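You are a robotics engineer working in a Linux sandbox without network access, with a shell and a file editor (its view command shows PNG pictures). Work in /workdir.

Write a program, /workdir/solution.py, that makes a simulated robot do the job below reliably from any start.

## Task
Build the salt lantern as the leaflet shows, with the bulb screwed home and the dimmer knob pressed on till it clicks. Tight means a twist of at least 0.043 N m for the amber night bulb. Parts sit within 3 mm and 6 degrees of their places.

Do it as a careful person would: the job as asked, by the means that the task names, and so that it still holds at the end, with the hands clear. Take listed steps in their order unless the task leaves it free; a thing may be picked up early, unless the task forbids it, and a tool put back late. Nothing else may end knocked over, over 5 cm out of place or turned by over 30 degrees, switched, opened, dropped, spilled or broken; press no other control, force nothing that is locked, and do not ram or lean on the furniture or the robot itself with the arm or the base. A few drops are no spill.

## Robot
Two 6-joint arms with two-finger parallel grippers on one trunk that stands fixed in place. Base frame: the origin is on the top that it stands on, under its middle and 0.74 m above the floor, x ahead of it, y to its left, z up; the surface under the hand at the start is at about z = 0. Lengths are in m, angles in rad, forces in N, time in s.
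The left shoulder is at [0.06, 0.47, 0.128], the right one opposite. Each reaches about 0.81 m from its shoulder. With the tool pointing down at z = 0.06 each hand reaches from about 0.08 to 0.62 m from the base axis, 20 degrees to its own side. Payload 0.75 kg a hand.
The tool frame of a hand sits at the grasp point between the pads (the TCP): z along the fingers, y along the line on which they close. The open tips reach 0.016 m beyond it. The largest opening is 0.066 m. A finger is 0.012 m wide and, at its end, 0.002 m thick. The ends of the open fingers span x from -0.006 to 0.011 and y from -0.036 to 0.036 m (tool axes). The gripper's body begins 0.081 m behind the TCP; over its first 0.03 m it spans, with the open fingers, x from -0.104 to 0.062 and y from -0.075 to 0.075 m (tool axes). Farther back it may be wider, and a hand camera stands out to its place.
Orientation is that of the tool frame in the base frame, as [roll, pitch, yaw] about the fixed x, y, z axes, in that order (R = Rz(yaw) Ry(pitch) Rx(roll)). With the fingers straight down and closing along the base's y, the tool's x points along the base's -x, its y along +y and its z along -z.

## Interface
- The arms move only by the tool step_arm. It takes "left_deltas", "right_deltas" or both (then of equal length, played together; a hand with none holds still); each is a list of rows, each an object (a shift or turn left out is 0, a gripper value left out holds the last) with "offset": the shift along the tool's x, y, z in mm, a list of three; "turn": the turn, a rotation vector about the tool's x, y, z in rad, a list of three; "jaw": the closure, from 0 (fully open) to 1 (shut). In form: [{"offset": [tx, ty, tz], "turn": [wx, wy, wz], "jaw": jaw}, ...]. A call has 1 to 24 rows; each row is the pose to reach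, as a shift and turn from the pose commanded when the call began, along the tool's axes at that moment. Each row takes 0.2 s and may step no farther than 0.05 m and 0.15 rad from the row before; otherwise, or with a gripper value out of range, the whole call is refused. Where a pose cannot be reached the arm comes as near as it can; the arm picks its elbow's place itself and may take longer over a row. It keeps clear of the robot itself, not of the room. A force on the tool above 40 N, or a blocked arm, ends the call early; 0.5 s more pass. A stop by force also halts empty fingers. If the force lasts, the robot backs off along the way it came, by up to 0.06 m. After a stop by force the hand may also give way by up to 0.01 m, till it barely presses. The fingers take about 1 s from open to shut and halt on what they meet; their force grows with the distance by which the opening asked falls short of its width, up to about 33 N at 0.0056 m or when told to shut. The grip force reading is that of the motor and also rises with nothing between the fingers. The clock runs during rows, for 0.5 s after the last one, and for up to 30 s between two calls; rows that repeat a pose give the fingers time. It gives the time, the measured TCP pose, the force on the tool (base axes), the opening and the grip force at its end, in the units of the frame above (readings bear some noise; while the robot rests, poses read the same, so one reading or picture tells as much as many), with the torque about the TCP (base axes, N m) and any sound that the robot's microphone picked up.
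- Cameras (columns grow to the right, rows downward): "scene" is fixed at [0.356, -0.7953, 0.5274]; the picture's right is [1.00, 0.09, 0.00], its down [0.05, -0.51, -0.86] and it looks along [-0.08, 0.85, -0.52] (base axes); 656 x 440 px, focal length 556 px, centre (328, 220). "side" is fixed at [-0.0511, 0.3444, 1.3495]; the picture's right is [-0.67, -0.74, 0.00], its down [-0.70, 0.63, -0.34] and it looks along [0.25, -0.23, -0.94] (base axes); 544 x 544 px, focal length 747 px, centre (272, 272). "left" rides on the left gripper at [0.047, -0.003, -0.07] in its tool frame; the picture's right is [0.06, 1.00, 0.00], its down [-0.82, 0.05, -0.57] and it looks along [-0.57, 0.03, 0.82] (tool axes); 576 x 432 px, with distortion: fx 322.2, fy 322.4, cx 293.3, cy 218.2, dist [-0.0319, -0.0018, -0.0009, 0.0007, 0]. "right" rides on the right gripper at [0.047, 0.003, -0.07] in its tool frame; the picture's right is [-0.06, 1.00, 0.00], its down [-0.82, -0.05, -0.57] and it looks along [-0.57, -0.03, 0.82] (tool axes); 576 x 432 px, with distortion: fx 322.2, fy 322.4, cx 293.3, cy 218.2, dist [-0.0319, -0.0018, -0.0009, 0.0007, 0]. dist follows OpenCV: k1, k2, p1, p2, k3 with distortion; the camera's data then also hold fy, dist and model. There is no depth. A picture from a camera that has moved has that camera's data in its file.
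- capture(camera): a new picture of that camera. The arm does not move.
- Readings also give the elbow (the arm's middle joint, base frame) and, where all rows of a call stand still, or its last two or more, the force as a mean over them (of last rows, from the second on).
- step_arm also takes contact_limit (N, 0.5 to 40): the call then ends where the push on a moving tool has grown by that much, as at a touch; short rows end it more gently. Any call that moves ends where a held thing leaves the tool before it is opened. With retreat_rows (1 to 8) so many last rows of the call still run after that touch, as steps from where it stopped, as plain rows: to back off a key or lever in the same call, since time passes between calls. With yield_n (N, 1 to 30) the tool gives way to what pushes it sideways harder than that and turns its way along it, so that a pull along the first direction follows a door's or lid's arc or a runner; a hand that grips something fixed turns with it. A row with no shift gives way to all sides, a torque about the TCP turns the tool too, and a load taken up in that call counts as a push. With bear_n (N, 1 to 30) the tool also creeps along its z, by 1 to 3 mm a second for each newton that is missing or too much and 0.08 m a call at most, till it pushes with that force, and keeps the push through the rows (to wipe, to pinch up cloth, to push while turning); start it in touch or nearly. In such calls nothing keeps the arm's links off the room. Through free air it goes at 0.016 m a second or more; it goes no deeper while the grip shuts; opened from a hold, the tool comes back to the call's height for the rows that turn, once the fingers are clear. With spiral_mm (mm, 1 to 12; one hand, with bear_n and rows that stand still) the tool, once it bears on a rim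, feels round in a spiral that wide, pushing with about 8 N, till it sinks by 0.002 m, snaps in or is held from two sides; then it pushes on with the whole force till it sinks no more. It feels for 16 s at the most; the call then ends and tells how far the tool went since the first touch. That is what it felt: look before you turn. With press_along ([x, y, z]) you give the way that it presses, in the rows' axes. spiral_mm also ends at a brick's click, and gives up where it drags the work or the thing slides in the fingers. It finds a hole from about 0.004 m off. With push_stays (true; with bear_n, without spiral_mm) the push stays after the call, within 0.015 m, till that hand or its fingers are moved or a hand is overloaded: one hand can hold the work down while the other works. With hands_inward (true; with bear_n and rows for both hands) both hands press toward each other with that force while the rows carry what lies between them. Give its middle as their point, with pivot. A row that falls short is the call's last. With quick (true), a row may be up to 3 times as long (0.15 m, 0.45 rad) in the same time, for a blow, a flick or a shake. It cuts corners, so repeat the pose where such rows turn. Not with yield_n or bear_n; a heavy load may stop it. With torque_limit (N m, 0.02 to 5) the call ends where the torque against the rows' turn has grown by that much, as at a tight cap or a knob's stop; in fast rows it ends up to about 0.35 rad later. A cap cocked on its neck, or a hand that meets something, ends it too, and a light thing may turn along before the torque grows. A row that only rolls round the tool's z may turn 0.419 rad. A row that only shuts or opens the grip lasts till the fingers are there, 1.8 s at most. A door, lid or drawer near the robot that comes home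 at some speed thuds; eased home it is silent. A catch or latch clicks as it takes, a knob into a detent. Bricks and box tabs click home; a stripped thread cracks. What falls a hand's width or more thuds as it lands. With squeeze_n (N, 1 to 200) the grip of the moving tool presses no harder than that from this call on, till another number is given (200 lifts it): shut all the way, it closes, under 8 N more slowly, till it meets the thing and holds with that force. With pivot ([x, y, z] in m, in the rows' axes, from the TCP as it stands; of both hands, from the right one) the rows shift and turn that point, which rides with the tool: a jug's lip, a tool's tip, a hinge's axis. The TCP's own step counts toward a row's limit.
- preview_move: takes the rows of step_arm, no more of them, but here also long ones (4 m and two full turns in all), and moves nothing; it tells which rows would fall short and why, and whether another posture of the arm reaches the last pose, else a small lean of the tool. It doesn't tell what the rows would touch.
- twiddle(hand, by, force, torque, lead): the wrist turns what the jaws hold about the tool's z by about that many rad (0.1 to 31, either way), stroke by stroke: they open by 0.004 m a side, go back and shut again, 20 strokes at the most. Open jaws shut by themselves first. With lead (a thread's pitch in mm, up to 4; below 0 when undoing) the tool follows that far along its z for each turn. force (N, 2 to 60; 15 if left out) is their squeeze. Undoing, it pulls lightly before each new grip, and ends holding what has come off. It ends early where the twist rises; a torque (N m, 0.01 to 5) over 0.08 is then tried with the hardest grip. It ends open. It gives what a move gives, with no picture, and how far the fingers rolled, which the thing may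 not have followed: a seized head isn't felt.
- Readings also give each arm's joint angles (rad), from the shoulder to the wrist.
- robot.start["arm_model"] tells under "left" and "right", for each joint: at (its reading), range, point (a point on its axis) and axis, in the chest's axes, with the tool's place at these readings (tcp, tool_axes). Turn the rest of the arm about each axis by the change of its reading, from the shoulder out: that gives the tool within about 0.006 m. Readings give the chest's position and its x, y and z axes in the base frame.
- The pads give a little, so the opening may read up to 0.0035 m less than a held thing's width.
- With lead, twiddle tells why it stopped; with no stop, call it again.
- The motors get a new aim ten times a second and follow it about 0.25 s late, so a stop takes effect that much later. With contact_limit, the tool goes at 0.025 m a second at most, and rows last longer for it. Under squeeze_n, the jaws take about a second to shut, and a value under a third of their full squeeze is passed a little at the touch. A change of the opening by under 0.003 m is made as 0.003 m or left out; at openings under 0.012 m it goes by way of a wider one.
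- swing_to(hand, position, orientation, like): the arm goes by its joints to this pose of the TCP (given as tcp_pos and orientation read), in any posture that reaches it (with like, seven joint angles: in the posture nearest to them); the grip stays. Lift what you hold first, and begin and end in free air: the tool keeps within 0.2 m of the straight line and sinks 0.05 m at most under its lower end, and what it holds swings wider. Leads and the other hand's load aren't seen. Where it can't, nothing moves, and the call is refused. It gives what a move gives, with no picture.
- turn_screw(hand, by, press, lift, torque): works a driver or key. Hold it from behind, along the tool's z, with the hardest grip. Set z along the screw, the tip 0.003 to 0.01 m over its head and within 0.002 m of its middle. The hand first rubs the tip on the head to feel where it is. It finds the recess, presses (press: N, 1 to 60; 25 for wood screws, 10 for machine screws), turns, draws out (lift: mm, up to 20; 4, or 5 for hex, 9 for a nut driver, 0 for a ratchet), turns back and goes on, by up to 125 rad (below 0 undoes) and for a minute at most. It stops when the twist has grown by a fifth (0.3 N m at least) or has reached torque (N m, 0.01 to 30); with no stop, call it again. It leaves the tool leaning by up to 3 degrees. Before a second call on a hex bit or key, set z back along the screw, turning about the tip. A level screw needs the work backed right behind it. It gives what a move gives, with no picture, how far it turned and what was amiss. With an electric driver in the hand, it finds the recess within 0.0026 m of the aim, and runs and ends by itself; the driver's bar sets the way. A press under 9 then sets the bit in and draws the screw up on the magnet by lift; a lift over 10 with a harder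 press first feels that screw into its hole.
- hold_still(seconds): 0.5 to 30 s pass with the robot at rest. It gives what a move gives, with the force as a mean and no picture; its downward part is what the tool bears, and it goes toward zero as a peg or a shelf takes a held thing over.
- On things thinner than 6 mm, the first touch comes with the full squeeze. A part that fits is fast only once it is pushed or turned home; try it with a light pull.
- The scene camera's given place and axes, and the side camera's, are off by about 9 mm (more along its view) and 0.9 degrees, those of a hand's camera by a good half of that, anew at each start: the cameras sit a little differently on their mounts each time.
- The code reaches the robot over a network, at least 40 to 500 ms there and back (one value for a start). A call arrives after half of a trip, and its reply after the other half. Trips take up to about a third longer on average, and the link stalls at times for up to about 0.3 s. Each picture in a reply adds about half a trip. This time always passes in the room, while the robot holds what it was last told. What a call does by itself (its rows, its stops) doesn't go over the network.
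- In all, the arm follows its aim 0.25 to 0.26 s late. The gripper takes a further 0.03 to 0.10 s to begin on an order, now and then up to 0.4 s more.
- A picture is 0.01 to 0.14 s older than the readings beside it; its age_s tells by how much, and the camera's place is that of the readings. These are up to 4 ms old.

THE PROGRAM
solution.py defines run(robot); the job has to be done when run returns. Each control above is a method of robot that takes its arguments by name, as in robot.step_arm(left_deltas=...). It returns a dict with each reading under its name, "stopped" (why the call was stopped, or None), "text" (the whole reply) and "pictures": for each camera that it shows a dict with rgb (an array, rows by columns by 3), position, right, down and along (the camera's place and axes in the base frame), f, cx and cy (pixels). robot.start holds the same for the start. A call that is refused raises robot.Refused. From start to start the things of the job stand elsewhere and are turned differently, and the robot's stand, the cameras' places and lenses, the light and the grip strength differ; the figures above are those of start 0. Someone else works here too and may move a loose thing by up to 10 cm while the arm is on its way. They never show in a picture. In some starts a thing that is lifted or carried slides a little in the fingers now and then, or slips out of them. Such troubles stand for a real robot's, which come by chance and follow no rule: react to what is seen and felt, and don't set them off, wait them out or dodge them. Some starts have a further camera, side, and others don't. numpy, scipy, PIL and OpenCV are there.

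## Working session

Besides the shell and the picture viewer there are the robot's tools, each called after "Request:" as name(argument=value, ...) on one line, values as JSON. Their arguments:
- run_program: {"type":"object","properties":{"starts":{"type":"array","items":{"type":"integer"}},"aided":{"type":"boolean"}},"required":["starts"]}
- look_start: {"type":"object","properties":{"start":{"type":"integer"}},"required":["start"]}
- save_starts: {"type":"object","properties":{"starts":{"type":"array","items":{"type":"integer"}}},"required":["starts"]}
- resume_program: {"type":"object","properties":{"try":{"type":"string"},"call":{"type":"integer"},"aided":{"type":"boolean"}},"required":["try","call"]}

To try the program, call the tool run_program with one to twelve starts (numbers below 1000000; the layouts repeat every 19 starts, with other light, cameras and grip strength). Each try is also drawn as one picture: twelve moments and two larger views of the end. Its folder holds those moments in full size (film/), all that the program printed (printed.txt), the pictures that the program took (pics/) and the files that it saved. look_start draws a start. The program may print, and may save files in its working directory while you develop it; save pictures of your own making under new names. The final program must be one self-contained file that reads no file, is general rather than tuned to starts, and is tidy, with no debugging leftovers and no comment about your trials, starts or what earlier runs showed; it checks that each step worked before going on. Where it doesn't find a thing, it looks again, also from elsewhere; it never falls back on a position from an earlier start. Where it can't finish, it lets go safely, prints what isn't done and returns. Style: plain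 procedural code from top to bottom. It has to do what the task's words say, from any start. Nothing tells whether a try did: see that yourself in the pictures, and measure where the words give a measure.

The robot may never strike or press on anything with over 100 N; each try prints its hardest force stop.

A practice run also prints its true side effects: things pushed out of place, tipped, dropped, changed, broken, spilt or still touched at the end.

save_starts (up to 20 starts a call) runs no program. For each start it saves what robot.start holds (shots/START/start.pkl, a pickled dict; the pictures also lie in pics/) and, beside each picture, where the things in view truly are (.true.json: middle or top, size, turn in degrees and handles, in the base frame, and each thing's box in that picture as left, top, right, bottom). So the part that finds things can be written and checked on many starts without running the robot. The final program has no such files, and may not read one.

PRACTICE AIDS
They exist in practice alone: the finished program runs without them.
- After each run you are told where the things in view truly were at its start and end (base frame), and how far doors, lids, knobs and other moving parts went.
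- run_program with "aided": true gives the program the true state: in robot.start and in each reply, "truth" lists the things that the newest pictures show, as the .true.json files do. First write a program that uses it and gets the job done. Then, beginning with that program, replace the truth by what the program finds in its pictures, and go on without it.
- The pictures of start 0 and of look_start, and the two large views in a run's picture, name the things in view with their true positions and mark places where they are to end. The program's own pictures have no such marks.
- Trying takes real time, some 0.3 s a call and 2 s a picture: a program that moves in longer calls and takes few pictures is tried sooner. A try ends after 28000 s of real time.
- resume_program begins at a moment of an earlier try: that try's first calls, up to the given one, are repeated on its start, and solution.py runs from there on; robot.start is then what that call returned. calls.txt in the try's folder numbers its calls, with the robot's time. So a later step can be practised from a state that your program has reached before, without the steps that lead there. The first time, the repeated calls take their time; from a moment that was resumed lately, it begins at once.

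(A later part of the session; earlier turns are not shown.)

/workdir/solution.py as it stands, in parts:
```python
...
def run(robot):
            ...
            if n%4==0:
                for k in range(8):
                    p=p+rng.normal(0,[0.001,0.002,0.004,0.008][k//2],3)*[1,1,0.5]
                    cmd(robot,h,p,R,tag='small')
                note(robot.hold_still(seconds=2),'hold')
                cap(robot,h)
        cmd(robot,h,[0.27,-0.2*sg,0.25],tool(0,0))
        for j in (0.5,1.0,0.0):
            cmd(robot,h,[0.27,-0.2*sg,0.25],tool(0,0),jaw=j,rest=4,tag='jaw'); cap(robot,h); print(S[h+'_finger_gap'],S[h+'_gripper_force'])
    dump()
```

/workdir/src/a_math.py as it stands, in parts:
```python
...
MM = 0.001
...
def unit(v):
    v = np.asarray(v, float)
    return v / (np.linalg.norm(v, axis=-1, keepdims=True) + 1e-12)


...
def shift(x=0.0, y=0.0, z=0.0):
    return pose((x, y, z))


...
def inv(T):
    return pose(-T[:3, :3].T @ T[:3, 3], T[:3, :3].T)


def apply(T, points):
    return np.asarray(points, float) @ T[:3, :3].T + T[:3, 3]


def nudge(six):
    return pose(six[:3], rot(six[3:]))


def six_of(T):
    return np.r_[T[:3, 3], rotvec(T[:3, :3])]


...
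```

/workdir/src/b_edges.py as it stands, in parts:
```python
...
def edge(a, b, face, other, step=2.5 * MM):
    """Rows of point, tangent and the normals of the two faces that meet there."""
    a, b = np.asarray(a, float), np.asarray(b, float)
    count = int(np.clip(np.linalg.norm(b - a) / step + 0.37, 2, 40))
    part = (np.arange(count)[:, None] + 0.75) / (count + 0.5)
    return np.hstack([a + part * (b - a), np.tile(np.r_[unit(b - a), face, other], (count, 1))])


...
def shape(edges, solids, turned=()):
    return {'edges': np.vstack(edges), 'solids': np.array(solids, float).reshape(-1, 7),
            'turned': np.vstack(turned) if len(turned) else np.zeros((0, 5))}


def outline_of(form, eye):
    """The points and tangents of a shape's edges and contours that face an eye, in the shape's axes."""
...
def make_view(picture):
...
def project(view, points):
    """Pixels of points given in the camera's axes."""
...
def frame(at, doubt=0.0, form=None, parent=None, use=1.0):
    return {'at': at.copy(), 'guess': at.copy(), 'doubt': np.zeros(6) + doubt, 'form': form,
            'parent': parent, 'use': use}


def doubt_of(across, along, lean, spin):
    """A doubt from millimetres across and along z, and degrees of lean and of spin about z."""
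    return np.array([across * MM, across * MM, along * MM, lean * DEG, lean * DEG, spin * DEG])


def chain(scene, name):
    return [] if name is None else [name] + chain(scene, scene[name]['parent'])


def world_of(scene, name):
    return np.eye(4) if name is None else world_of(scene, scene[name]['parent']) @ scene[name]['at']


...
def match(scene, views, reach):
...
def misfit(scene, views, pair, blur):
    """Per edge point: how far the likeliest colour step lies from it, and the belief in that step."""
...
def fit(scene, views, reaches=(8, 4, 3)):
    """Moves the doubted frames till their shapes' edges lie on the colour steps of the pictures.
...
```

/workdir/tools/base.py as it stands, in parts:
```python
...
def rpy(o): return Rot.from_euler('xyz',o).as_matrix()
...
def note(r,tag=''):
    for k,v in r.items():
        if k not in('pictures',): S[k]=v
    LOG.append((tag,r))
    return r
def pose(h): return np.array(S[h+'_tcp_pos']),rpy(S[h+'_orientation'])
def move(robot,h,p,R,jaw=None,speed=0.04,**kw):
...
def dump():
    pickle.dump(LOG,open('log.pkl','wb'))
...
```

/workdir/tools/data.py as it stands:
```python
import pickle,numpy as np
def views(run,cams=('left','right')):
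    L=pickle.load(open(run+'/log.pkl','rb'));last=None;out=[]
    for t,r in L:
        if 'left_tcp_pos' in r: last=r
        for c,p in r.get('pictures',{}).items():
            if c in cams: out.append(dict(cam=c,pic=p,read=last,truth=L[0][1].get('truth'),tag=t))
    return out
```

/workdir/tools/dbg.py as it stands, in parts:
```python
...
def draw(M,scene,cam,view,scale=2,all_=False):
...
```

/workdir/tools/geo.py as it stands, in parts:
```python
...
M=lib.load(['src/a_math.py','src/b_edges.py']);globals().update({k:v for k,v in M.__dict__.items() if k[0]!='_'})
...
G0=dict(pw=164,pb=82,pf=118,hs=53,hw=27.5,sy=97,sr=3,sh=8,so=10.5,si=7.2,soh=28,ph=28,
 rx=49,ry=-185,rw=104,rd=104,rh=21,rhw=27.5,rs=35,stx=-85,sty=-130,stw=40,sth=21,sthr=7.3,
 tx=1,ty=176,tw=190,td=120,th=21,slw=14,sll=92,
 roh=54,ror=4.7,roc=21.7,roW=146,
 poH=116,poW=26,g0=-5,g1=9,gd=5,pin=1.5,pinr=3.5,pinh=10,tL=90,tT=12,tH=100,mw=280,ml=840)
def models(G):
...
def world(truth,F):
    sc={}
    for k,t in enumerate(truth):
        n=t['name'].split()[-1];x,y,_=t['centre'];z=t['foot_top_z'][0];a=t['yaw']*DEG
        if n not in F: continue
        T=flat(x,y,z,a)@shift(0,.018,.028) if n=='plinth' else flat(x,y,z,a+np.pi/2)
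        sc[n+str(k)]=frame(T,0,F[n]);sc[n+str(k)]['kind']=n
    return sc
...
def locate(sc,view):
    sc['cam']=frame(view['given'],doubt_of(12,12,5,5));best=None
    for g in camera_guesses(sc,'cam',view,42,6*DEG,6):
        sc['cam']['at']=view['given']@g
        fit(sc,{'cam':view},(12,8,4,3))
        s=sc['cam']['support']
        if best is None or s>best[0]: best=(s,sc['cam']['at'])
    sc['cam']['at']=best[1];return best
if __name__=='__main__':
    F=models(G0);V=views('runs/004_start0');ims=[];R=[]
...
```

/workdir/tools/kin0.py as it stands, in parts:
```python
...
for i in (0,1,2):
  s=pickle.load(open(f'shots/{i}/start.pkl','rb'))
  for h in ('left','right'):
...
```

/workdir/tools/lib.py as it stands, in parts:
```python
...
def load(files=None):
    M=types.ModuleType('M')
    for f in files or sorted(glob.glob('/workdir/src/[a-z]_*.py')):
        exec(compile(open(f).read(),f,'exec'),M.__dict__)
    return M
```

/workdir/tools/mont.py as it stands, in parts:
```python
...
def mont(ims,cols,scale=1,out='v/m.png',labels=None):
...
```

View /workdir/v/a.png

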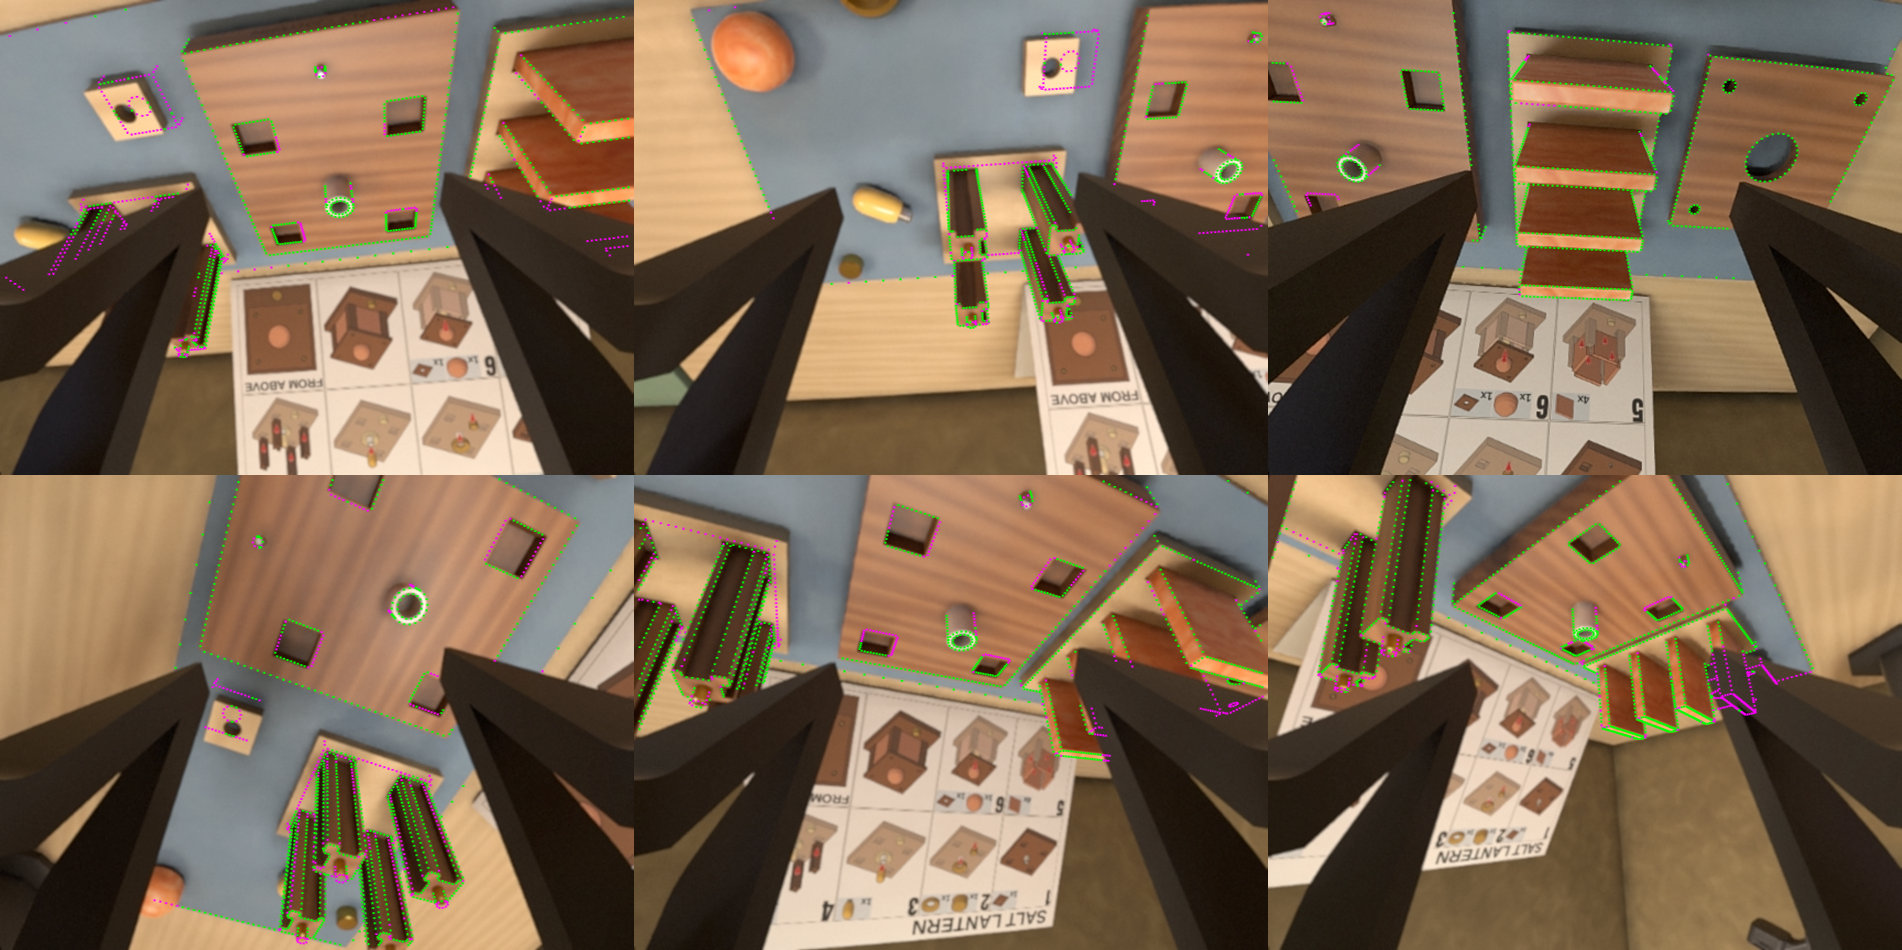

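View /workdir/v/b.png

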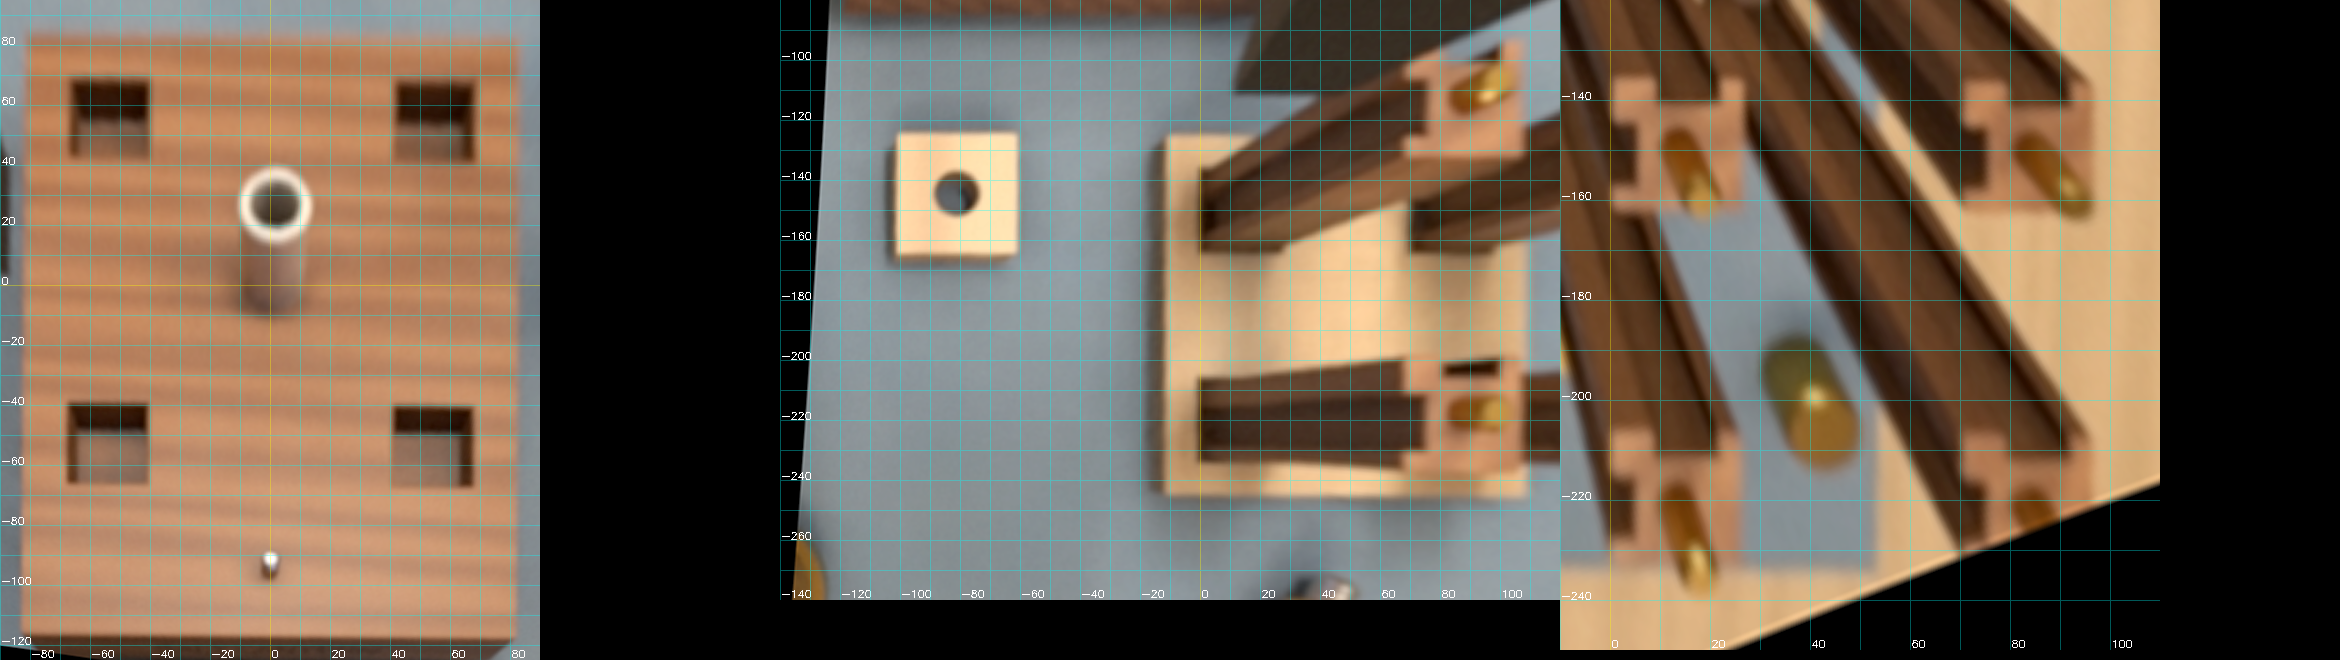

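```bash
cd /workdir; python3 - <<'E'
import sys;sys.path.insert(0,'tools')
from data import *;from mont import *
V=views('runs/004_start2')
def g(v):
    a=v['pic']['rgb'][:,:,::-1]/255.
    a=(255*a**0.5).astype(np.uint8)
    a=cv2.resize(a,None,fx=1.6,fy=1.6,interpolation=cv2.INTER_CUBIC)
    for x in range(0,576,50): cv2.putText(a,str(x),(int(x*1.6),12),0,0.4,(255,255,255)); a[14:20,int(x*1.6)]=255; a[-6:,int(x*1.6)]=255
    for y in range(0,432,50): cv2.putText(a,str(y),(8,int(y*1.6)+4),0,0.4,(255,255,255)); a[int(y*1.6),:6]=255;a[int(y*1.6),-6:]=255
    return a
mont([g(V[i]) for i in (24,22,23,45)],2,1,'v/m.png')
E
```

```text
(no output)
```

View /workdir/v/m.png

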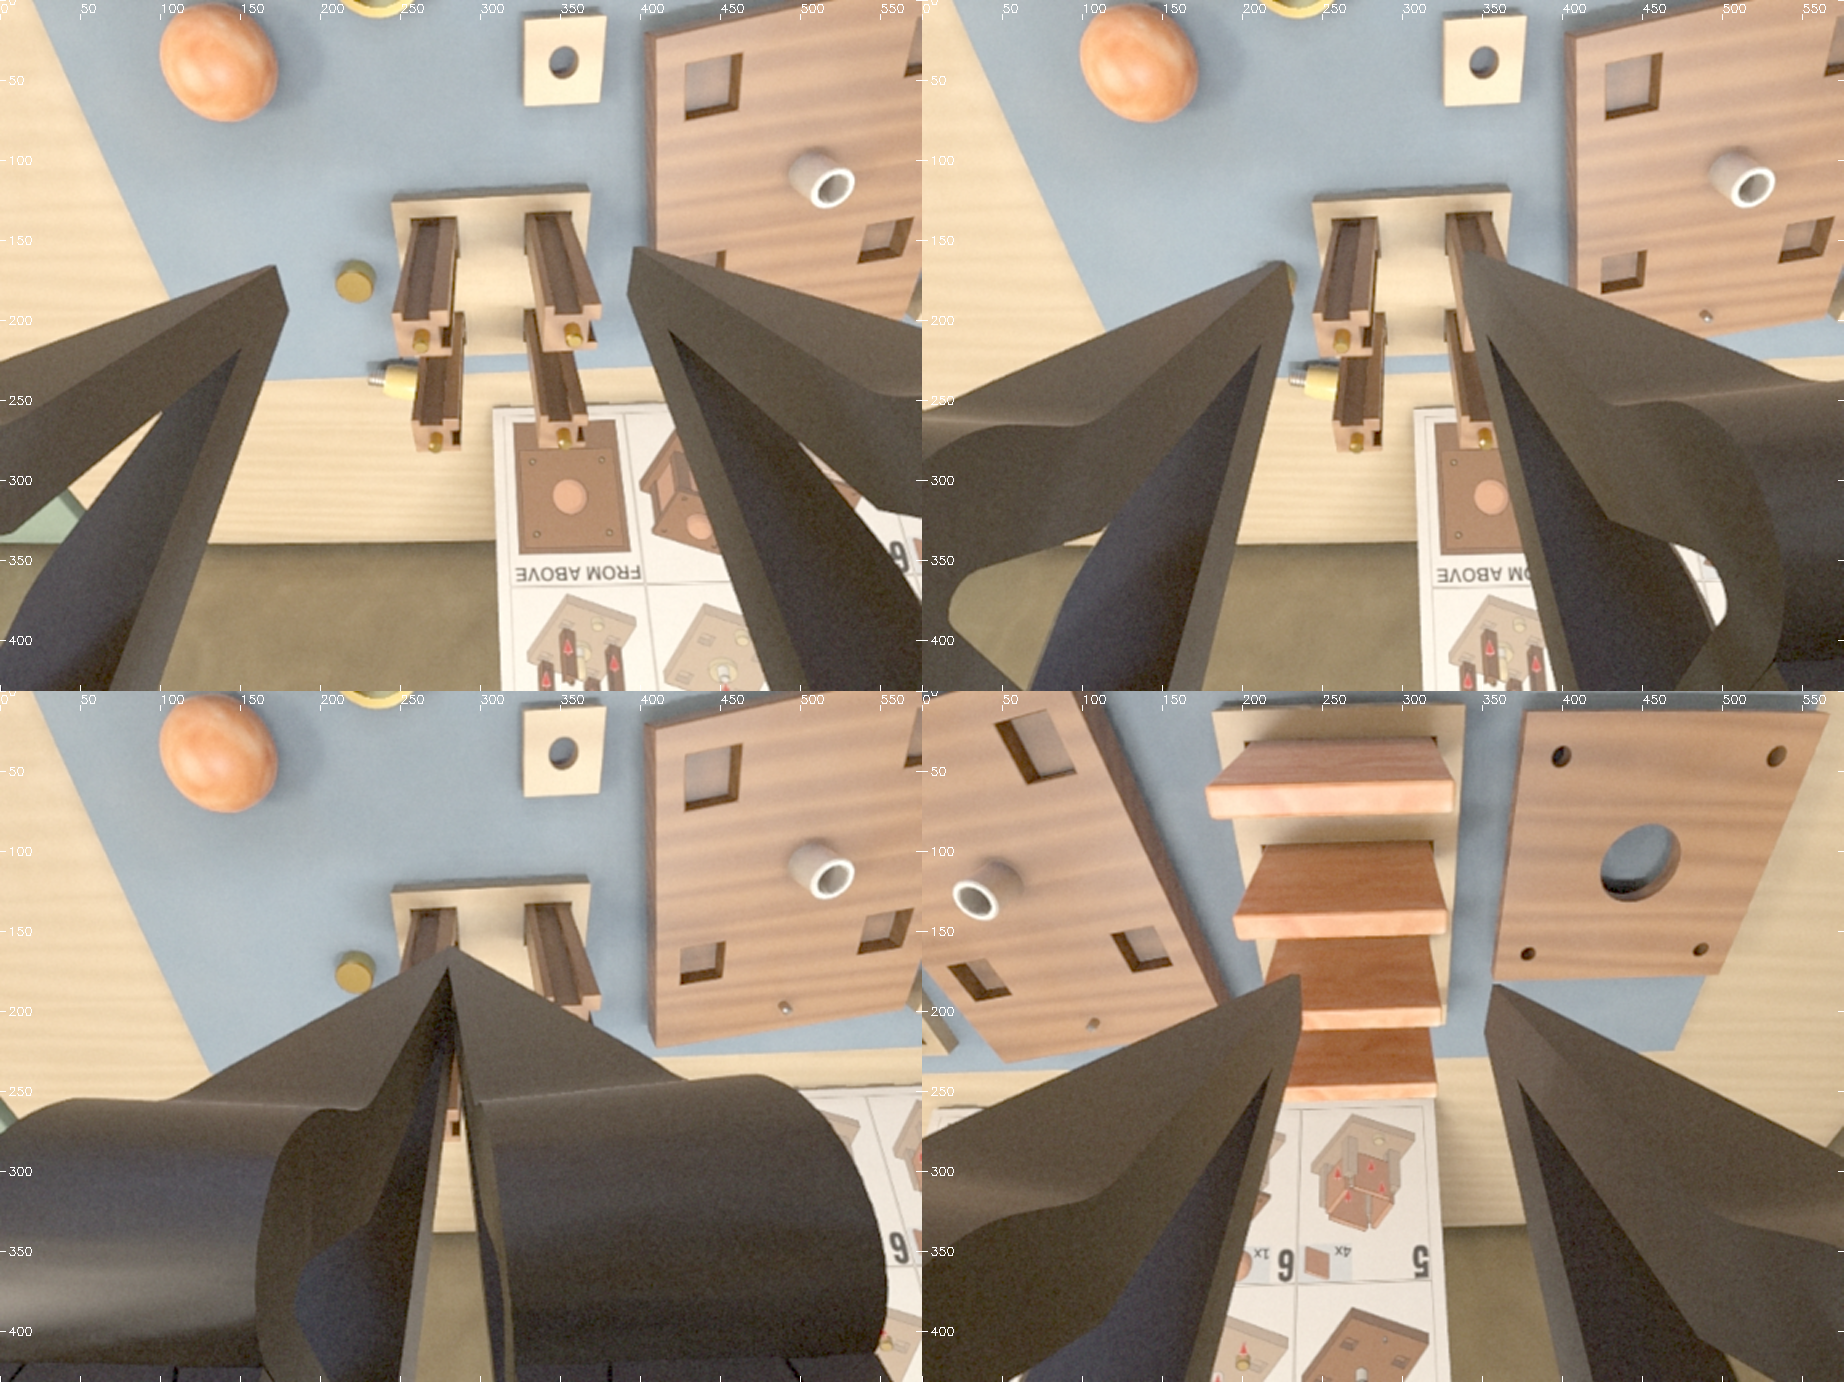

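```bash
cd /workdir; cat > tools/bundle.py <<'E'
import numpy as np
from scipy.spatial import cKDTree
def step(M,problems,models,G,keys,sd,reach=3,blur=0.9):
    """one Gauss-Newton step on shared shape parameters, frames marginalised"""
    F0=models(G);Fs=[models({**G,k:G[k]+1e-3}) for k in keys]
    H=np.diag(1/np.array([sd.get(k,3.) for k in keys])**2);b=np.zeros(len(keys))
    for scene,views in problems:
        free=[n for n,f in scene.items() if f['doubt'].any()];slot={n:slice(6*i,6*i+6) for i,n in enumerate(free)}
        st=np.concatenate([1/np.maximum(scene[n]['doubt'],1e-7)**2 for n in free]);N=len(st);K=len(keys)
        A=np.zeros((N+K,N+K));A[:N,:N]=np.diag(st);g=np.zeros(N+K)
        g[:N]=-st*np.concatenate([M.six_of(M.inv(scene[n]['guess'])@scene[n]['at']) for n in free])
        fr={n:M.world_of(scene,n) for n in free}
        for pair in M.match(scene,views,reach):
            gap,bel,spots,seen,cam=M.misfit(scene,views,pair,blur)
            sl=pair['normals']*views[pair['camera']]['focal']/seen[:,2:];sl=np.c_[sl,-(sl*seen[:,:2]).sum(1)/seen[:,2]]@cam[:3,:3].T
            rows=np.zeros((len(gap),N+K))
            for sg,end in((1,pair['name']),(-1,pair['camera'])):
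                for n in M.chain(scene,end):
                    if n in slot:
                        R,o=fr[n][:3,:3],fr[n][:3,3];rows[:,slot[n]]+=sg*np.hstack([sl@R,np.cross(spots-o,sl)@R])
            kind=scene[pair['name']].get('kind')
            if kind in F0:
                W=M.world_of(scene,pair['name']);eye=(M.inv(W)@cam)[:3,3]
                for j,F in enumerate(Fs):
                    if np.array_equal(F[kind]['edges'],F0[kind]['edges']) and np.array_equal(F[kind]['turned'],F0[kind]['turned']): continue
                    P=M.outline_of(F[kind],eye)[0];d,i=cKDTree(P).query(pair['points'])
                    dp=(P[i]-pair['points'])*(d<2e-5)[:,None]/1e-3
                    rows[:,N+j]=((dp@W[:3,:3].T)*sl).sum(1)
            w=bel/(0.7+0.5*blur)**2
            A+=rows.T@(rows*w[:,None]);g+=rows.T@(w*gap)
        X=np.linalg.solve(A[:N,:N],np.c_[A[:N,N:],g[:N]])
        H+=A[N:,N:]-A[N:,:N]@X[:,:-1];b+=g[N:]-A[N:,:N]@X[:,-1]
    d=np.linalg.solve(H,b);s=np.sqrt(np.diag(np.linalg.inv(H)))
    G=dict(G)
    for k,x in zip(keys,d): G[k]+=x
    F=models(G)
    for scene,_ in problems:
        for f in scene.values():
            if f.get('kind') in F: f['form']=F[f['kind']]
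    return G,dict(zip(keys,s))
E
cat > tools/fing.py <<'E'
import sys;sys.path.insert(0,'tools')
from geo import *
import bundle
from scipy.optimize import least_squares
from base import rpy
def tcp(r,h): return pose(r[h+'_tcp_pos'],rpy(r[h+'_orientation']))
V=views('runs/004_start2');v=V[24];view=make_view(v['pic']);mount=inv(tcp(v['read'],'right'))@view['given']
print(mount*1000)
obs={(-1,66):[(172,165),(180,193),(101,432),(0,226)],(1,66):[(396,154),(392,183),(479,432),(576,205)],(-1,33):[(226,163),(232,191),(177,432),(0,256)],(1,33):[(340,157),(339,186),(400,432),(538,237)]}
def res(x):
    A,B=x[:3],x[3:6];C=np.r_[x[6:8],-50];D=np.r_[x[8:10],-20];cam=mount@nudge(np.r_[x[10:13]*MM,0,0,0]);r=list(x[10:13]/2)
    for (s,g),o in obs.items():
        P=project(view,apply(inv(cam),(np.array([A,B,C,D])+[0,g/2,0])*[1,s,1]*MM));o=np.array(o,float)
        cr=lambda a,b:a[0]*b[1]-a[1]*b[0]
        r+=list(P[0]-o[0])+list(P[1]-o[1])+[cr(unit(P[2]-P[1]),o[2]-P[1]),cr(unit(P[3]-P[0]),o[3]-P[0])]
    return r
s=least_squares(res,[5,0,16,-5,0,16,-20,0,20,10,0,0,0]);print(s.x,s.cost);x=s.x
G=dict(ax=x[0],ay=x[1]+.3,az=x[2],ix=x[0],iy=x[1],bx=x[3],by=x[4],bz=x[5],cx=x[6],cy=x[7],dx=x[8],dy=x[9])
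def fmodels(G):
    out={}
    for s in(-1,1):
        m=np.array([1,s,1])*MM;A=np.array([G['ax'],G['ay'],G['az']])*m;I=np.array([G['ix'],G['iy'],G['az']])*m;B=np.array([G['bx'],G['by'],G['bz']])*m;C=np.array([G['cx'],G['cy'],-50])*m;D=np.array([G['dx'],G['dy'],-20])*m
        n=np.array([.7,0,-.7])
        out['f%d'%s]=shape([edge(A,D,n,n,1e-4),edge(I,B,n,n,1e-4)[2::4],edge(B,C,n,n,1e-4)],[])
    return out
F=fmodels(G);probs=[]
def prob(items):
    sc={};vs={}
    for k,(pic,r,h) in enumerate(items):
        vw=make_view(pic);m=inv(tcp(r,h))@vw['given']
        if k==0: sc['mount']=frame(m,doubt_of(2.5,4,.4,.4));
        vs['c%d'%k]=vw
    return sc,vs
P=[]
for i in range(19):
    s=pickle.load(open(f'shots/{i}/start.pkl','rb'))
    for h in('left','right'): P.append([(s['pictures'][h],s,h)])
for i in(0,2,4):
    V=views(f'runs/004_start{i}');P+=[[(V[k]['pic'],V[k]['read'],V[k]['cam']) for k in ks] for ks in((22,24),(45,47))]
# each picture gets its own far-away copy of the hand, all tied by one inverse mount
for items in P:
    sc={};vs={}
    for k,(pic,r,h) in enumerate(items):
        vw=make_view(pic);m=inv(tcp(r,h))@vw['given']
        if k==0: sc['mount']=frame(m,doubt_of(2.5,4,.4,.4))
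        sc['c%d'%k]=frame(shift(0,0,0),parent='mount');vs['c%d'%k]=vw;vw['k']=k
        for s in(-1,1):
            sc['f%d_%d'%(s,k)]=frame(shift(0,s*r[h+'_finger_gap']/2,0),0,F['f%d'%s]);sc['f%d_%d'%(s,k)]['kind']='f%d'%s
    probs.append((sc,vs))
ve=M.visible_edges
M.visible_edges=lambda sc,c,v,names=None: ve(sc,c,v,[n for n in sc if n.endswith('_%d'%v['k'])])
for sc,vs in probs:
    best=None
    for d in [(a,b,c) for a in(-4,0,4) for b in(-4,0,4) for c in(-5,0,5)]:
        sc['mount']['at']=sc['mount']['guess']@shift(*np.array(d)*MM);fit(sc,vs,(14,6))
        s=np.mean([f['support'] for n,f in sc.items() if n[0]=='f'])
        if best is None or s>best[0]: best=(s,sc['mount']['at'])
    sc['mount']['at']=best[1]
for it in range(12):
    for sc,vs in probs: fit(sc,vs,(6,3))
    G,sd=bundle.step(M,probs,fmodels,G,[k for k in G if k!='ix'],{},reach=5 if it<5 else 3,blur=2 if it<5 else .9);G['ix']=G['ax']
for sc,vs in probs: fit(sc,vs,(3,3))
print({k:round(float(v),2) for k,v in G.items()},{k:round(float(v),2) for k,v in sd.items()})
E=np.array([six_of(inv(sc['mount']['guess'])@sc['mount']['at'])*[1e3,1e3,1e3,57,57,57] for sc,vs in probs])
print(E.mean(0),E.std(0),np.abs(E).max(0));print(np.array([np.mean([f['support'] for n,f in sc.items() if n[0]=='f']) for sc,vs in probs]))
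print(E[[0,1,4,5,8,9]]);print(E[-6:]);print(np.sqrt(np.diag(probs[-1][0]['mount']['spread']))*[1e3,1e3,1e3,57,57,57]);print(np.sqrt(np.diag(probs[0][0]['mount']['spread']))*[1e3,1e3,1e3,57,57,57])
mont([draw(M,sc,'c0',vs['c0'],1.5) for sc,vs in probs[-3:-1]],2,1,'v/a.png')
E
time python3 tools/fing.py
```

```text
[[ -60.64 -815.87 -575.05   48.3 ]
 [ 998.16  -49.61  -34.87    2.78]
 [  -0.08 -576.11  817.37  -69.01]
 [   0.      0.      0.   1000.  ]]
[  6.37   1.16  21.6   -3.12   0.9   20.79 -28.56   7.43  17.68  12.15   3.17  -0.25   0.02] 19.39243637945053
{'ax': 10.3, 'ay': 10.87, 'az': -3.47, 'ix': 10.3, 'iy': 1.18, 'bx': -1.1, 'by': -0.59, 'bz': 23.2, 'cx': -27.11, 'cy': 6.56, 'dx': 13.71, 'dy': 17.98} {'ax': 0.46, 'ay': 1.17, 'az': 2.36, 'iy': 2.3, 'bx': 0.73, 'by': 0.2, 'bz': 1.74, 'cx': 0.49, 'cy': 0.11, 'dx': 0.19, 'dy': 0.37}
[ 0.61  0.79  0.29 -0.06  0.15  0.06] [2.48 2.81 5.37 0.25 0.44 0.44] [ 5.38  6.32 11.23  0.65  1.88  1.56]
[0.84 0.86 0.81 0.83 0.83 0.84 0.69 0.85 0.84 0.84 0.84 0.84 0.85 0.86 0.81 0.84 0.84 0.85 0.84 0.83 0.84 0.86 0.84 0.85 0.83 0.85 0.85 0.85 0.85 0.83 0.85
 0.85 0.82 0.84 0.8  0.84 0.84 0.84 0.83 0.83 0.86 0.83 0.85 0.84]
[[-3.61 -0.74  6.77 -0.06  0.1   0.73]
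 [ 1.65  0.25 -2.33 -0.16 -0.35  0.14]
 [-0.73 -4.87  6.39  0.19  0.09  0.35]
 [ 3.39  2.06 -1.15 -0.22 -0.28 -0.36]
 [ 3.28 -2.27  2.14  0.22  0.17 -0.21]
 [ 2.82  3.85 -3.23 -0.22 -0.02 -0.05]]
[[ 1.71  0.4  -2.34 -0.09 -0.41  0.18]
 [-3.99 -0.74  6.69  0.09  0.14  0.71]
 [ 3.82  1.89 -0.84 -0.17 -0.31 -0.35]
 [-0.95 -4.91  6.3   0.28  0.06  0.33]
 [ 2.8   4.11 -3.47 -0.15  0.   -0.05]
 [ 3.28 -2.41  2.1   0.3   0.13 -0.24]]
[0.19 0.18 0.14 0.15 0.12 0.04]
[0.26 0.21 0.15 0.17 0.17 0.05]
real	0m16.404s
user	0m16.061s
sys	0m0.424s
```

View /workdir/v/a.png

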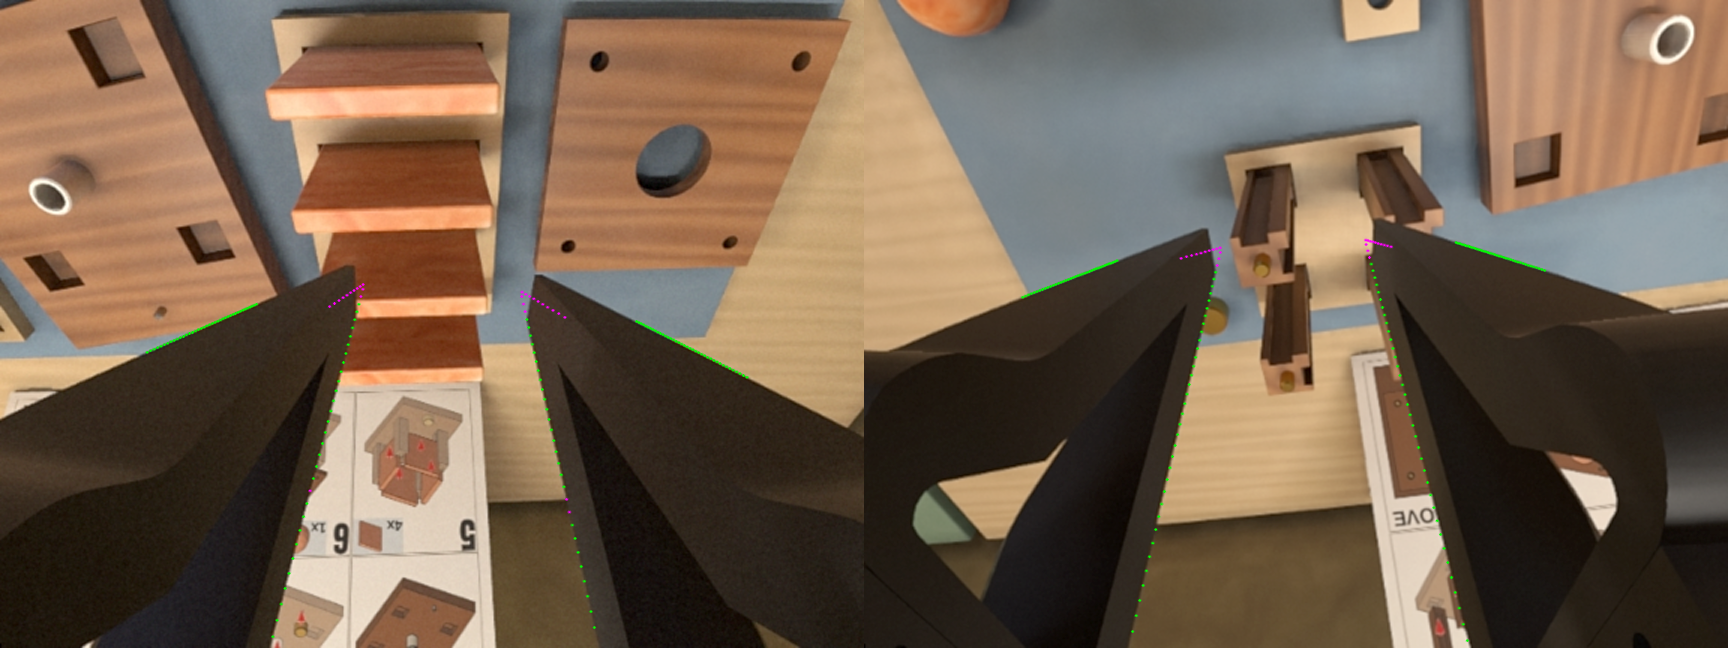

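```bash
cd /workdir; sed -i "s/^G=dict(ax=x.*/G=dict(ax=6.3,ay=2.5,az=16,ix=6.3,iy=0.3,bx=-3.66,by=0.11,bz=16,cx=-27.1,cy=6.56,dx=13.7,dy=18)/; s/if k!='ix'\]/if k not in('ix','az','bz')]/; s/edge(I,B,n,n,1e-4)\[2::4\]/edge(I,B,n,n,1e-4)[6:36:3]/" tools/fing.py; python3 tools/fing.py | tail -22
```

```text
 [ 998.16  -49.61  -34.87    2.78]
 [  -0.08 -576.11  817.37  -69.01]
 [   0.      0.      0.   1000.  ]]
[  6.37   1.16  21.6   -3.12   0.9   20.79 -28.56   7.43  17.68  12.15   3.17  -0.25   0.02] 19.39243637945053
{'ax': 7.42, 'ay': 2.21, 'az': 16.0, 'ix': 7.42, 'iy': 0.02, 'bx': -2.32, 'by': -0.02, 'bz': 16.0, 'cx': -26.12, 'cy': 6.61, 'dx': 14.79, 'dy': 17.69} {'ax': 0.25, 'ay': 0.3, 'iy': 0.07, 'bx': 0.22, 'by': 0.06, 'cx': 0.36, 'cy': 0.09, 'dx': 0.24, 'dy': 0.28}
[ 0.6   0.1  -0.52 -0.02  0.15  0.05] [2.46 2.9  5.42 0.27 0.48 0.47] [ 5.33  8.09 12.27  0.55  1.9   1.71]
[0.99 0.99 0.98 0.95 0.98 0.95 0.92 0.99 0.99 1.   0.98 1.   0.97 0.98 0.74 0.95 0.98 0.99 0.99 0.96 0.99 0.95 0.93 0.97 0.98 0.99 0.99 0.99 0.99 0.99 1.
 0.99 0.97 0.99 0.89 0.99 0.99 0.94 0.94 0.99 0.97 0.98 0.99 0.99]
[[-3.7  -1.44  6.07  0.03  0.21  0.74]
 [ 1.73 -0.43 -3.16 -0.11 -0.43  0.14]
 [-0.77 -5.51  5.65  0.31  0.17  0.35]
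 [ 3.47  1.4  -1.92 -0.14 -0.37 -0.37]
 [ 3.24 -2.85  1.31  0.36  0.24 -0.22]
 [ 2.86  3.06 -3.95 -0.23 -0.09 -0.05]]
[[ 1.74 -0.28 -3.18 -0.06 -0.48  0.16]
 [-3.98 -1.45  5.95  0.13  0.18  0.71]
 [ 3.89  1.15 -1.65 -0.18 -0.4  -0.34]
 [-1.   -5.53  5.54  0.39  0.14  0.35]
 [ 2.86  3.34 -4.19 -0.15 -0.09 -0.07]
 [ 3.26 -2.99  1.25  0.43  0.19 -0.23]]
[0.18 0.15 0.11 0.1  0.11 0.04]
[0.24 0.18 0.12 0.13 0.15 0.05]
```

View /workdir/v/a.png

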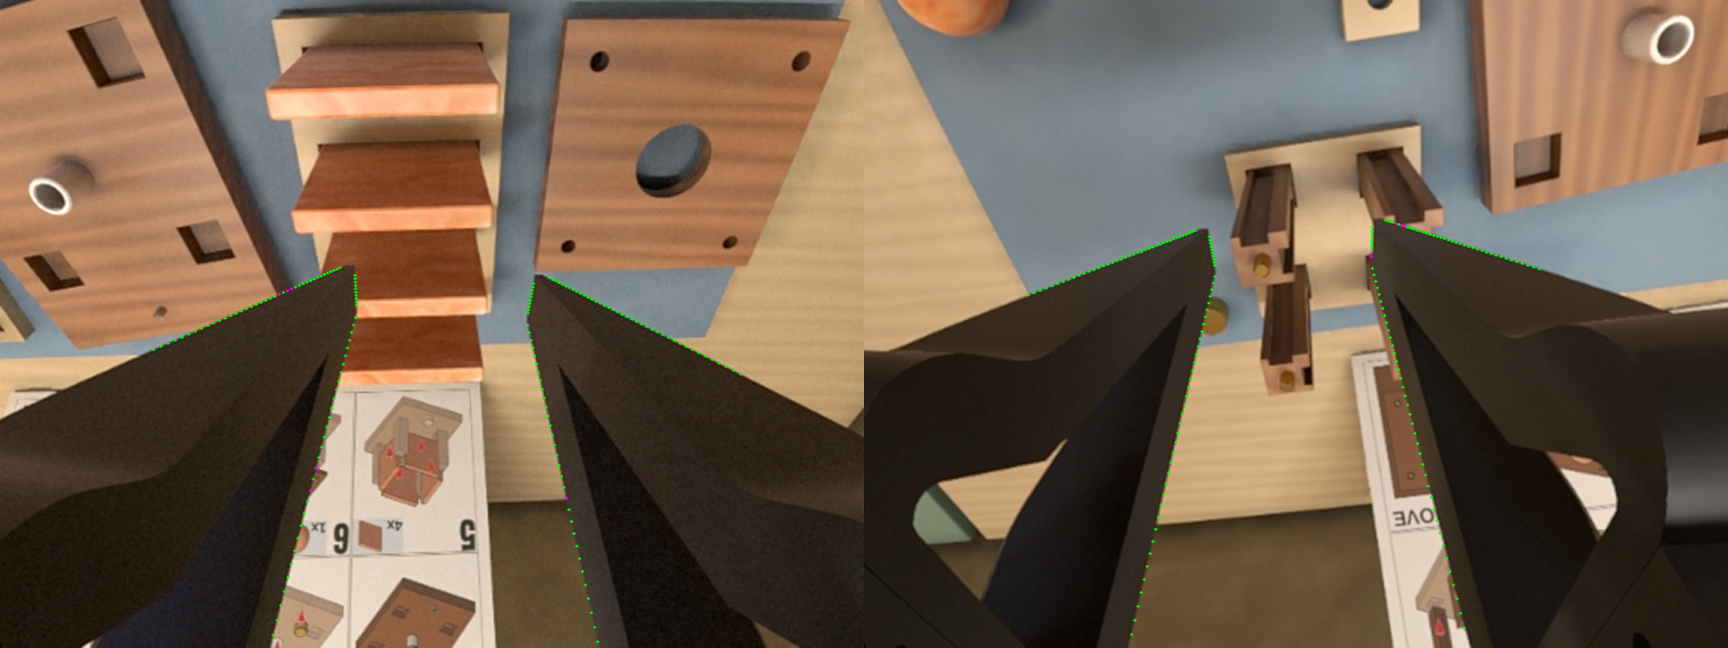

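```bash
cd /workdir; cat > tools/g2.py <<'E'
import sys;sys.path.insert(0,'tools')
from geo import *
import bundle
from base import rpy
def tcp(r,h): return pose(r[h+'_tcp_pos'],rpy(r[h+'_orientation']))
def fshape(s):
    m=np.array([1,s,1])*MM;n=np.array([.7,0,-.7])
    A,I,B,C,D=[np.array(p)*m for p in((7.42,2.21,16),(7.42,0,16),(-2.32,0,16),(-26.12,6.61,-50),(14.79,17.69,-20))]
    return shape([edge(A,D,n,n,1e-4),edge(I,B,n,n,1e-4)[6:36:3],edge(B,C,n,n,1e-4)],[])
def mount_of(v):
    h=v['cam'];view=make_view(v['pic']);m=inv(tcp(v['read'],h))@view['given']
    sc={'mount':frame(m,doubt_of(3,5,.4,.4))}
    for s in(-1,1): sc[str(s)]=frame(shift(0,s*v['read'][h+'_finger_gap']/2,0),0,fshape(s))
    best=None
    for d in [(a,b,c) for a in(-4,0,4) for b in(-4,0,4) for c in(-6,0,6)]:
        sc['mount']['at']=m@shift(*np.array(d)*MM);fit(sc,{'mount':view},(14,6,3))
        if best is None or sc['mount']['support']>best[0]: best=(sc['mount']['support'],sc['mount']['at'])
    return best[1]
def fmask(view,mount,gap):
    m=np.zeros_like(view['blind'])
    for s in(-1,1):
        P=(np.array([(-30.4,7.8,-62),(-2.3,0,16),(7.4,0,16),(7.4,2.2,16),(14.8,17.7,-20),(17,19,-21),(17,75,-21)])+[0,gap*500,0])*[1,s,1]*MM
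        px=project(view,apply(inv(mount),P));px=np.vstack([px,[288+s*900,px[-1,1]],[288+s*900,900],[px[0,0],900]])
        cv2.fillPoly(m,[np.rint(px).astype(np.int32)],1)
    view['blind']=cv2.dilate(m,np.ones((9,9)))
if __name__=='__main__':
    G=dict(G0,hs=54,hw=27,rx=48,rw=120,rd=120,stx=-81,sty=-145,pin=0,rhw=28,pinr=4,pinh=12,poH=114,sy=96,tx=0,ty=175,so=10.5)
    F=models(G);probs=[];meta=[]
    for i in(0,2,4):
        V=views(f'runs/004_start{i}');sc=world(V[0]['truth'],F);vs={};cams={}
        mt={'right':mount_of(V[24]),'left':mount_of(V[47])}
        for k,v in enumerate(V):
            if k in(23,46):continue
            view=make_view(v['pic']);fmask(view,mt[v['cam']],v['read'][v['cam']+'_finger_gap'])
            s,T=locate(sc,view);c=sc.pop('cam')
            if s>0.6: cams['c%d'%k]=c;vs['c%d'%k]=view
            else: print('bad',i,k,s)
        for n,f in sc.items(): f['doubt']=doubt_of(.6,.02,.01,.5) if f['kind'] not in('board',) else doubt_of(.6,.001,.001,.3)
        sc.update(cams);probs.append((sc,vs));meta.append((V,mt))
    keys=[k for k in G if k not in('pw','ph','rh','sth','th','slw','sll','roW','tL','tH','mw','ml','pin','soh')]
    for it in range(7):
        for sc,vs in probs: fit(sc,vs,(4,) if it<3 else (3,))
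        G,sd=bundle.step(M,probs,models,G,keys,{},reach=4 if it<3 else 3,blur=1.6 if it<3 else .9)
    for sc,vs in probs: fit(sc,vs,(3,));print(np.array([f['support'] for f in sc.values()]))
    print({k:round(float(v),2) for k,v in G.items()})
    for sc,vs in probs:
        b=[f for f in sc.values() if f.get('kind')=='board'][0]['at']
        print([(f['kind'],(six_of(inv(b)@f['at'])*[1e3,1e3,1e3,57,57,57])[[0,1,5]].round(1).tolist()) for f in sc.values() if 'kind' in f])
    pickle.dump([dict(mt=mt,obs=[(V[int(n[1:])]['cam'],V[int(n[1:])]['read'],vs[n]['given'],sc[n]['at'],sc[n]['spread'],sc[n]['support']) for n in vs]) for (sc,vs),(V,mt) in zip(probs,meta)],open('v/cams.pkl','wb'))
    sc,vs=probs[1];mont([draw(M,sc,n,vs[n],1.6) for n in list(vs)[3::11][:4]],2,1,'v/a.png')
E
time python3 tools/g2.py
```

```text
[0.96 0.88 0.81 0.8  0.83 0.9  0.92 0.94 0.95 0.91 0.94 0.88 0.92 0.94 0.96 0.91 0.94 0.93 0.93 0.93 0.92 0.92 0.92 0.93 0.93 0.94 0.89 0.91 0.96 0.94 0.86
 0.94 0.93 0.91 0.89 0.95 0.88 0.89 0.89 0.93 0.9  0.92 0.94 0.9  0.93 0.87 0.94 0.91 0.9  0.91 0.9  0.87 0.86 0.9  0.92 0.94 0.94]
[0.96 0.85 0.85 0.84 0.82 0.91 0.94 0.95 0.96 0.96 0.93 0.9  0.9  0.96 0.94 0.88 0.96 0.95 0.95 0.96 0.96 0.94 0.95 0.96 0.94 0.96 0.94 0.9  0.92 0.95 0.96
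 0.95 0.96 0.94 0.94 0.85 0.9  0.88 0.93 0.93 0.84 0.88 0.89 0.88 0.9  0.85 0.9  0.9  0.86 0.86 0.91 0.85 0.88 0.87 0.88 0.94 0.95]
[0.96 0.81 0.81 0.81 0.82 0.9  0.93 0.94 0.96 0.93 0.94 0.89 0.97 0.94 0.93 0.91 0.95 0.93 0.91 0.94 0.95 0.94 0.95 0.93 0.95 0.95 0.94 0.92 0.97 0.94 0.93
 0.96 0.95 0.93 0.91 0.9  0.92 0.94 0.88 0.88 0.89 0.83 0.92 0.88 0.85 0.93 0.94 0.84 0.92 0.92 0.83 0.87 0.93 0.92 0.93 0.94 0.94]
{'pw': 164.0, 'pb': 82.17, 'pf': 118.17, 'hs': 54.14, 'hw': 27.31, 'sy': 96.47, 'sr': 2.69, 'sh': 8.53, 'so': 10.21, 'si': 7.35, 'soh': 28.0, 'ph': 28.0, 'rx': 49.57, 'ry': -185.63, 'rw': 120.15, 'rd': 120.3, 'rh': 21.0, 'rhw': 29.45, 'rs': 34.92, 'stx': -80.13, 'sty': -145.8, 'stw': 39.85, 'sth': 21.0, 'sthr': 7.35, 'tx': -0.06, 'ty': 174.6, 'tw': 190.32, 'td': 120.62, 'th': 21.0, 'slw': 14.0, 'sll': 92.0, 'roh': 54.14, 'ror': 4.6, 'roc': 21.61, 'roW': 146.0, 'poH': 115.39, 'poW': 25.64, 'g0': -4.48, 'g1': 8.9, 'gd': 4.92, 'pin': 0.0, 'pinr': 3.89, 'pinh': 9.34, 'tL': 90.0, 'tT': 11.17, 'tH': 100.0, 'mw': 280.0, 'ml': 840.0}
[('plinth', [0.3, -0.7, -89.5]), ('post', [15.1, -151.2, -0.2]), ('post', [14.9, -221.1, 0.1]), ('post', [85.2, -151.0, -0.1]), ('post', [84.8, -221.0, 0.2]), ('tile', [-75.0, 174.9, 0.0]), ('tile', [-25.1, 174.7, 0.0]), ('tile', [24.9, 174.6, -0.0]), ('tile', [74.9, 174.5, -0.2]), ('roof', [-20.2, 335.1, 0.1]), ('board', [0.0, 0.0, 0.0])]
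[('plinth', [-22.7, -11.0, 98.6]), ('post', [15.1, -151.3, -0.1]), ('post', [14.7, -221.2, 0.3]), ('post', [85.2, -151.2, -0.1]), ('post', [84.8, -221.0, 0.4]), ('tile', [-74.8, 175.1, -0.1]), ('tile', [-24.8, 175.0, 0.0]), ('tile', [25.2, 174.9, 0.0]), ('tile', [75.1, 174.9, 0.1]), ('roof', [-20.1, 335.3, -0.0]), ('board', [0.0, 0.0, 0.0])]
[('plinth', [-43.2, -12.1, -173.2]), ('post', [14.8, -151.4, -0.2]), ('post', [14.5, -221.2, 0.9]), ('post', [84.8, -151.2, -0.0]), ('post', [84.4, -221.0, 0.0]), ('tile', [-75.1, 174.7, -0.1]), ('tile', [-25.1, 174.5, -0.0]), ('tile', [24.9, 174.4, -0.1]), ('tile', [74.9, 174.4, -0.2]), ('roof', [-20.0, 335.1, -0.1]), ('board', [0.0, 0.0, 0.0])]
real	3m29.458s
user	4m9.726s
sys	0m5.722s
```

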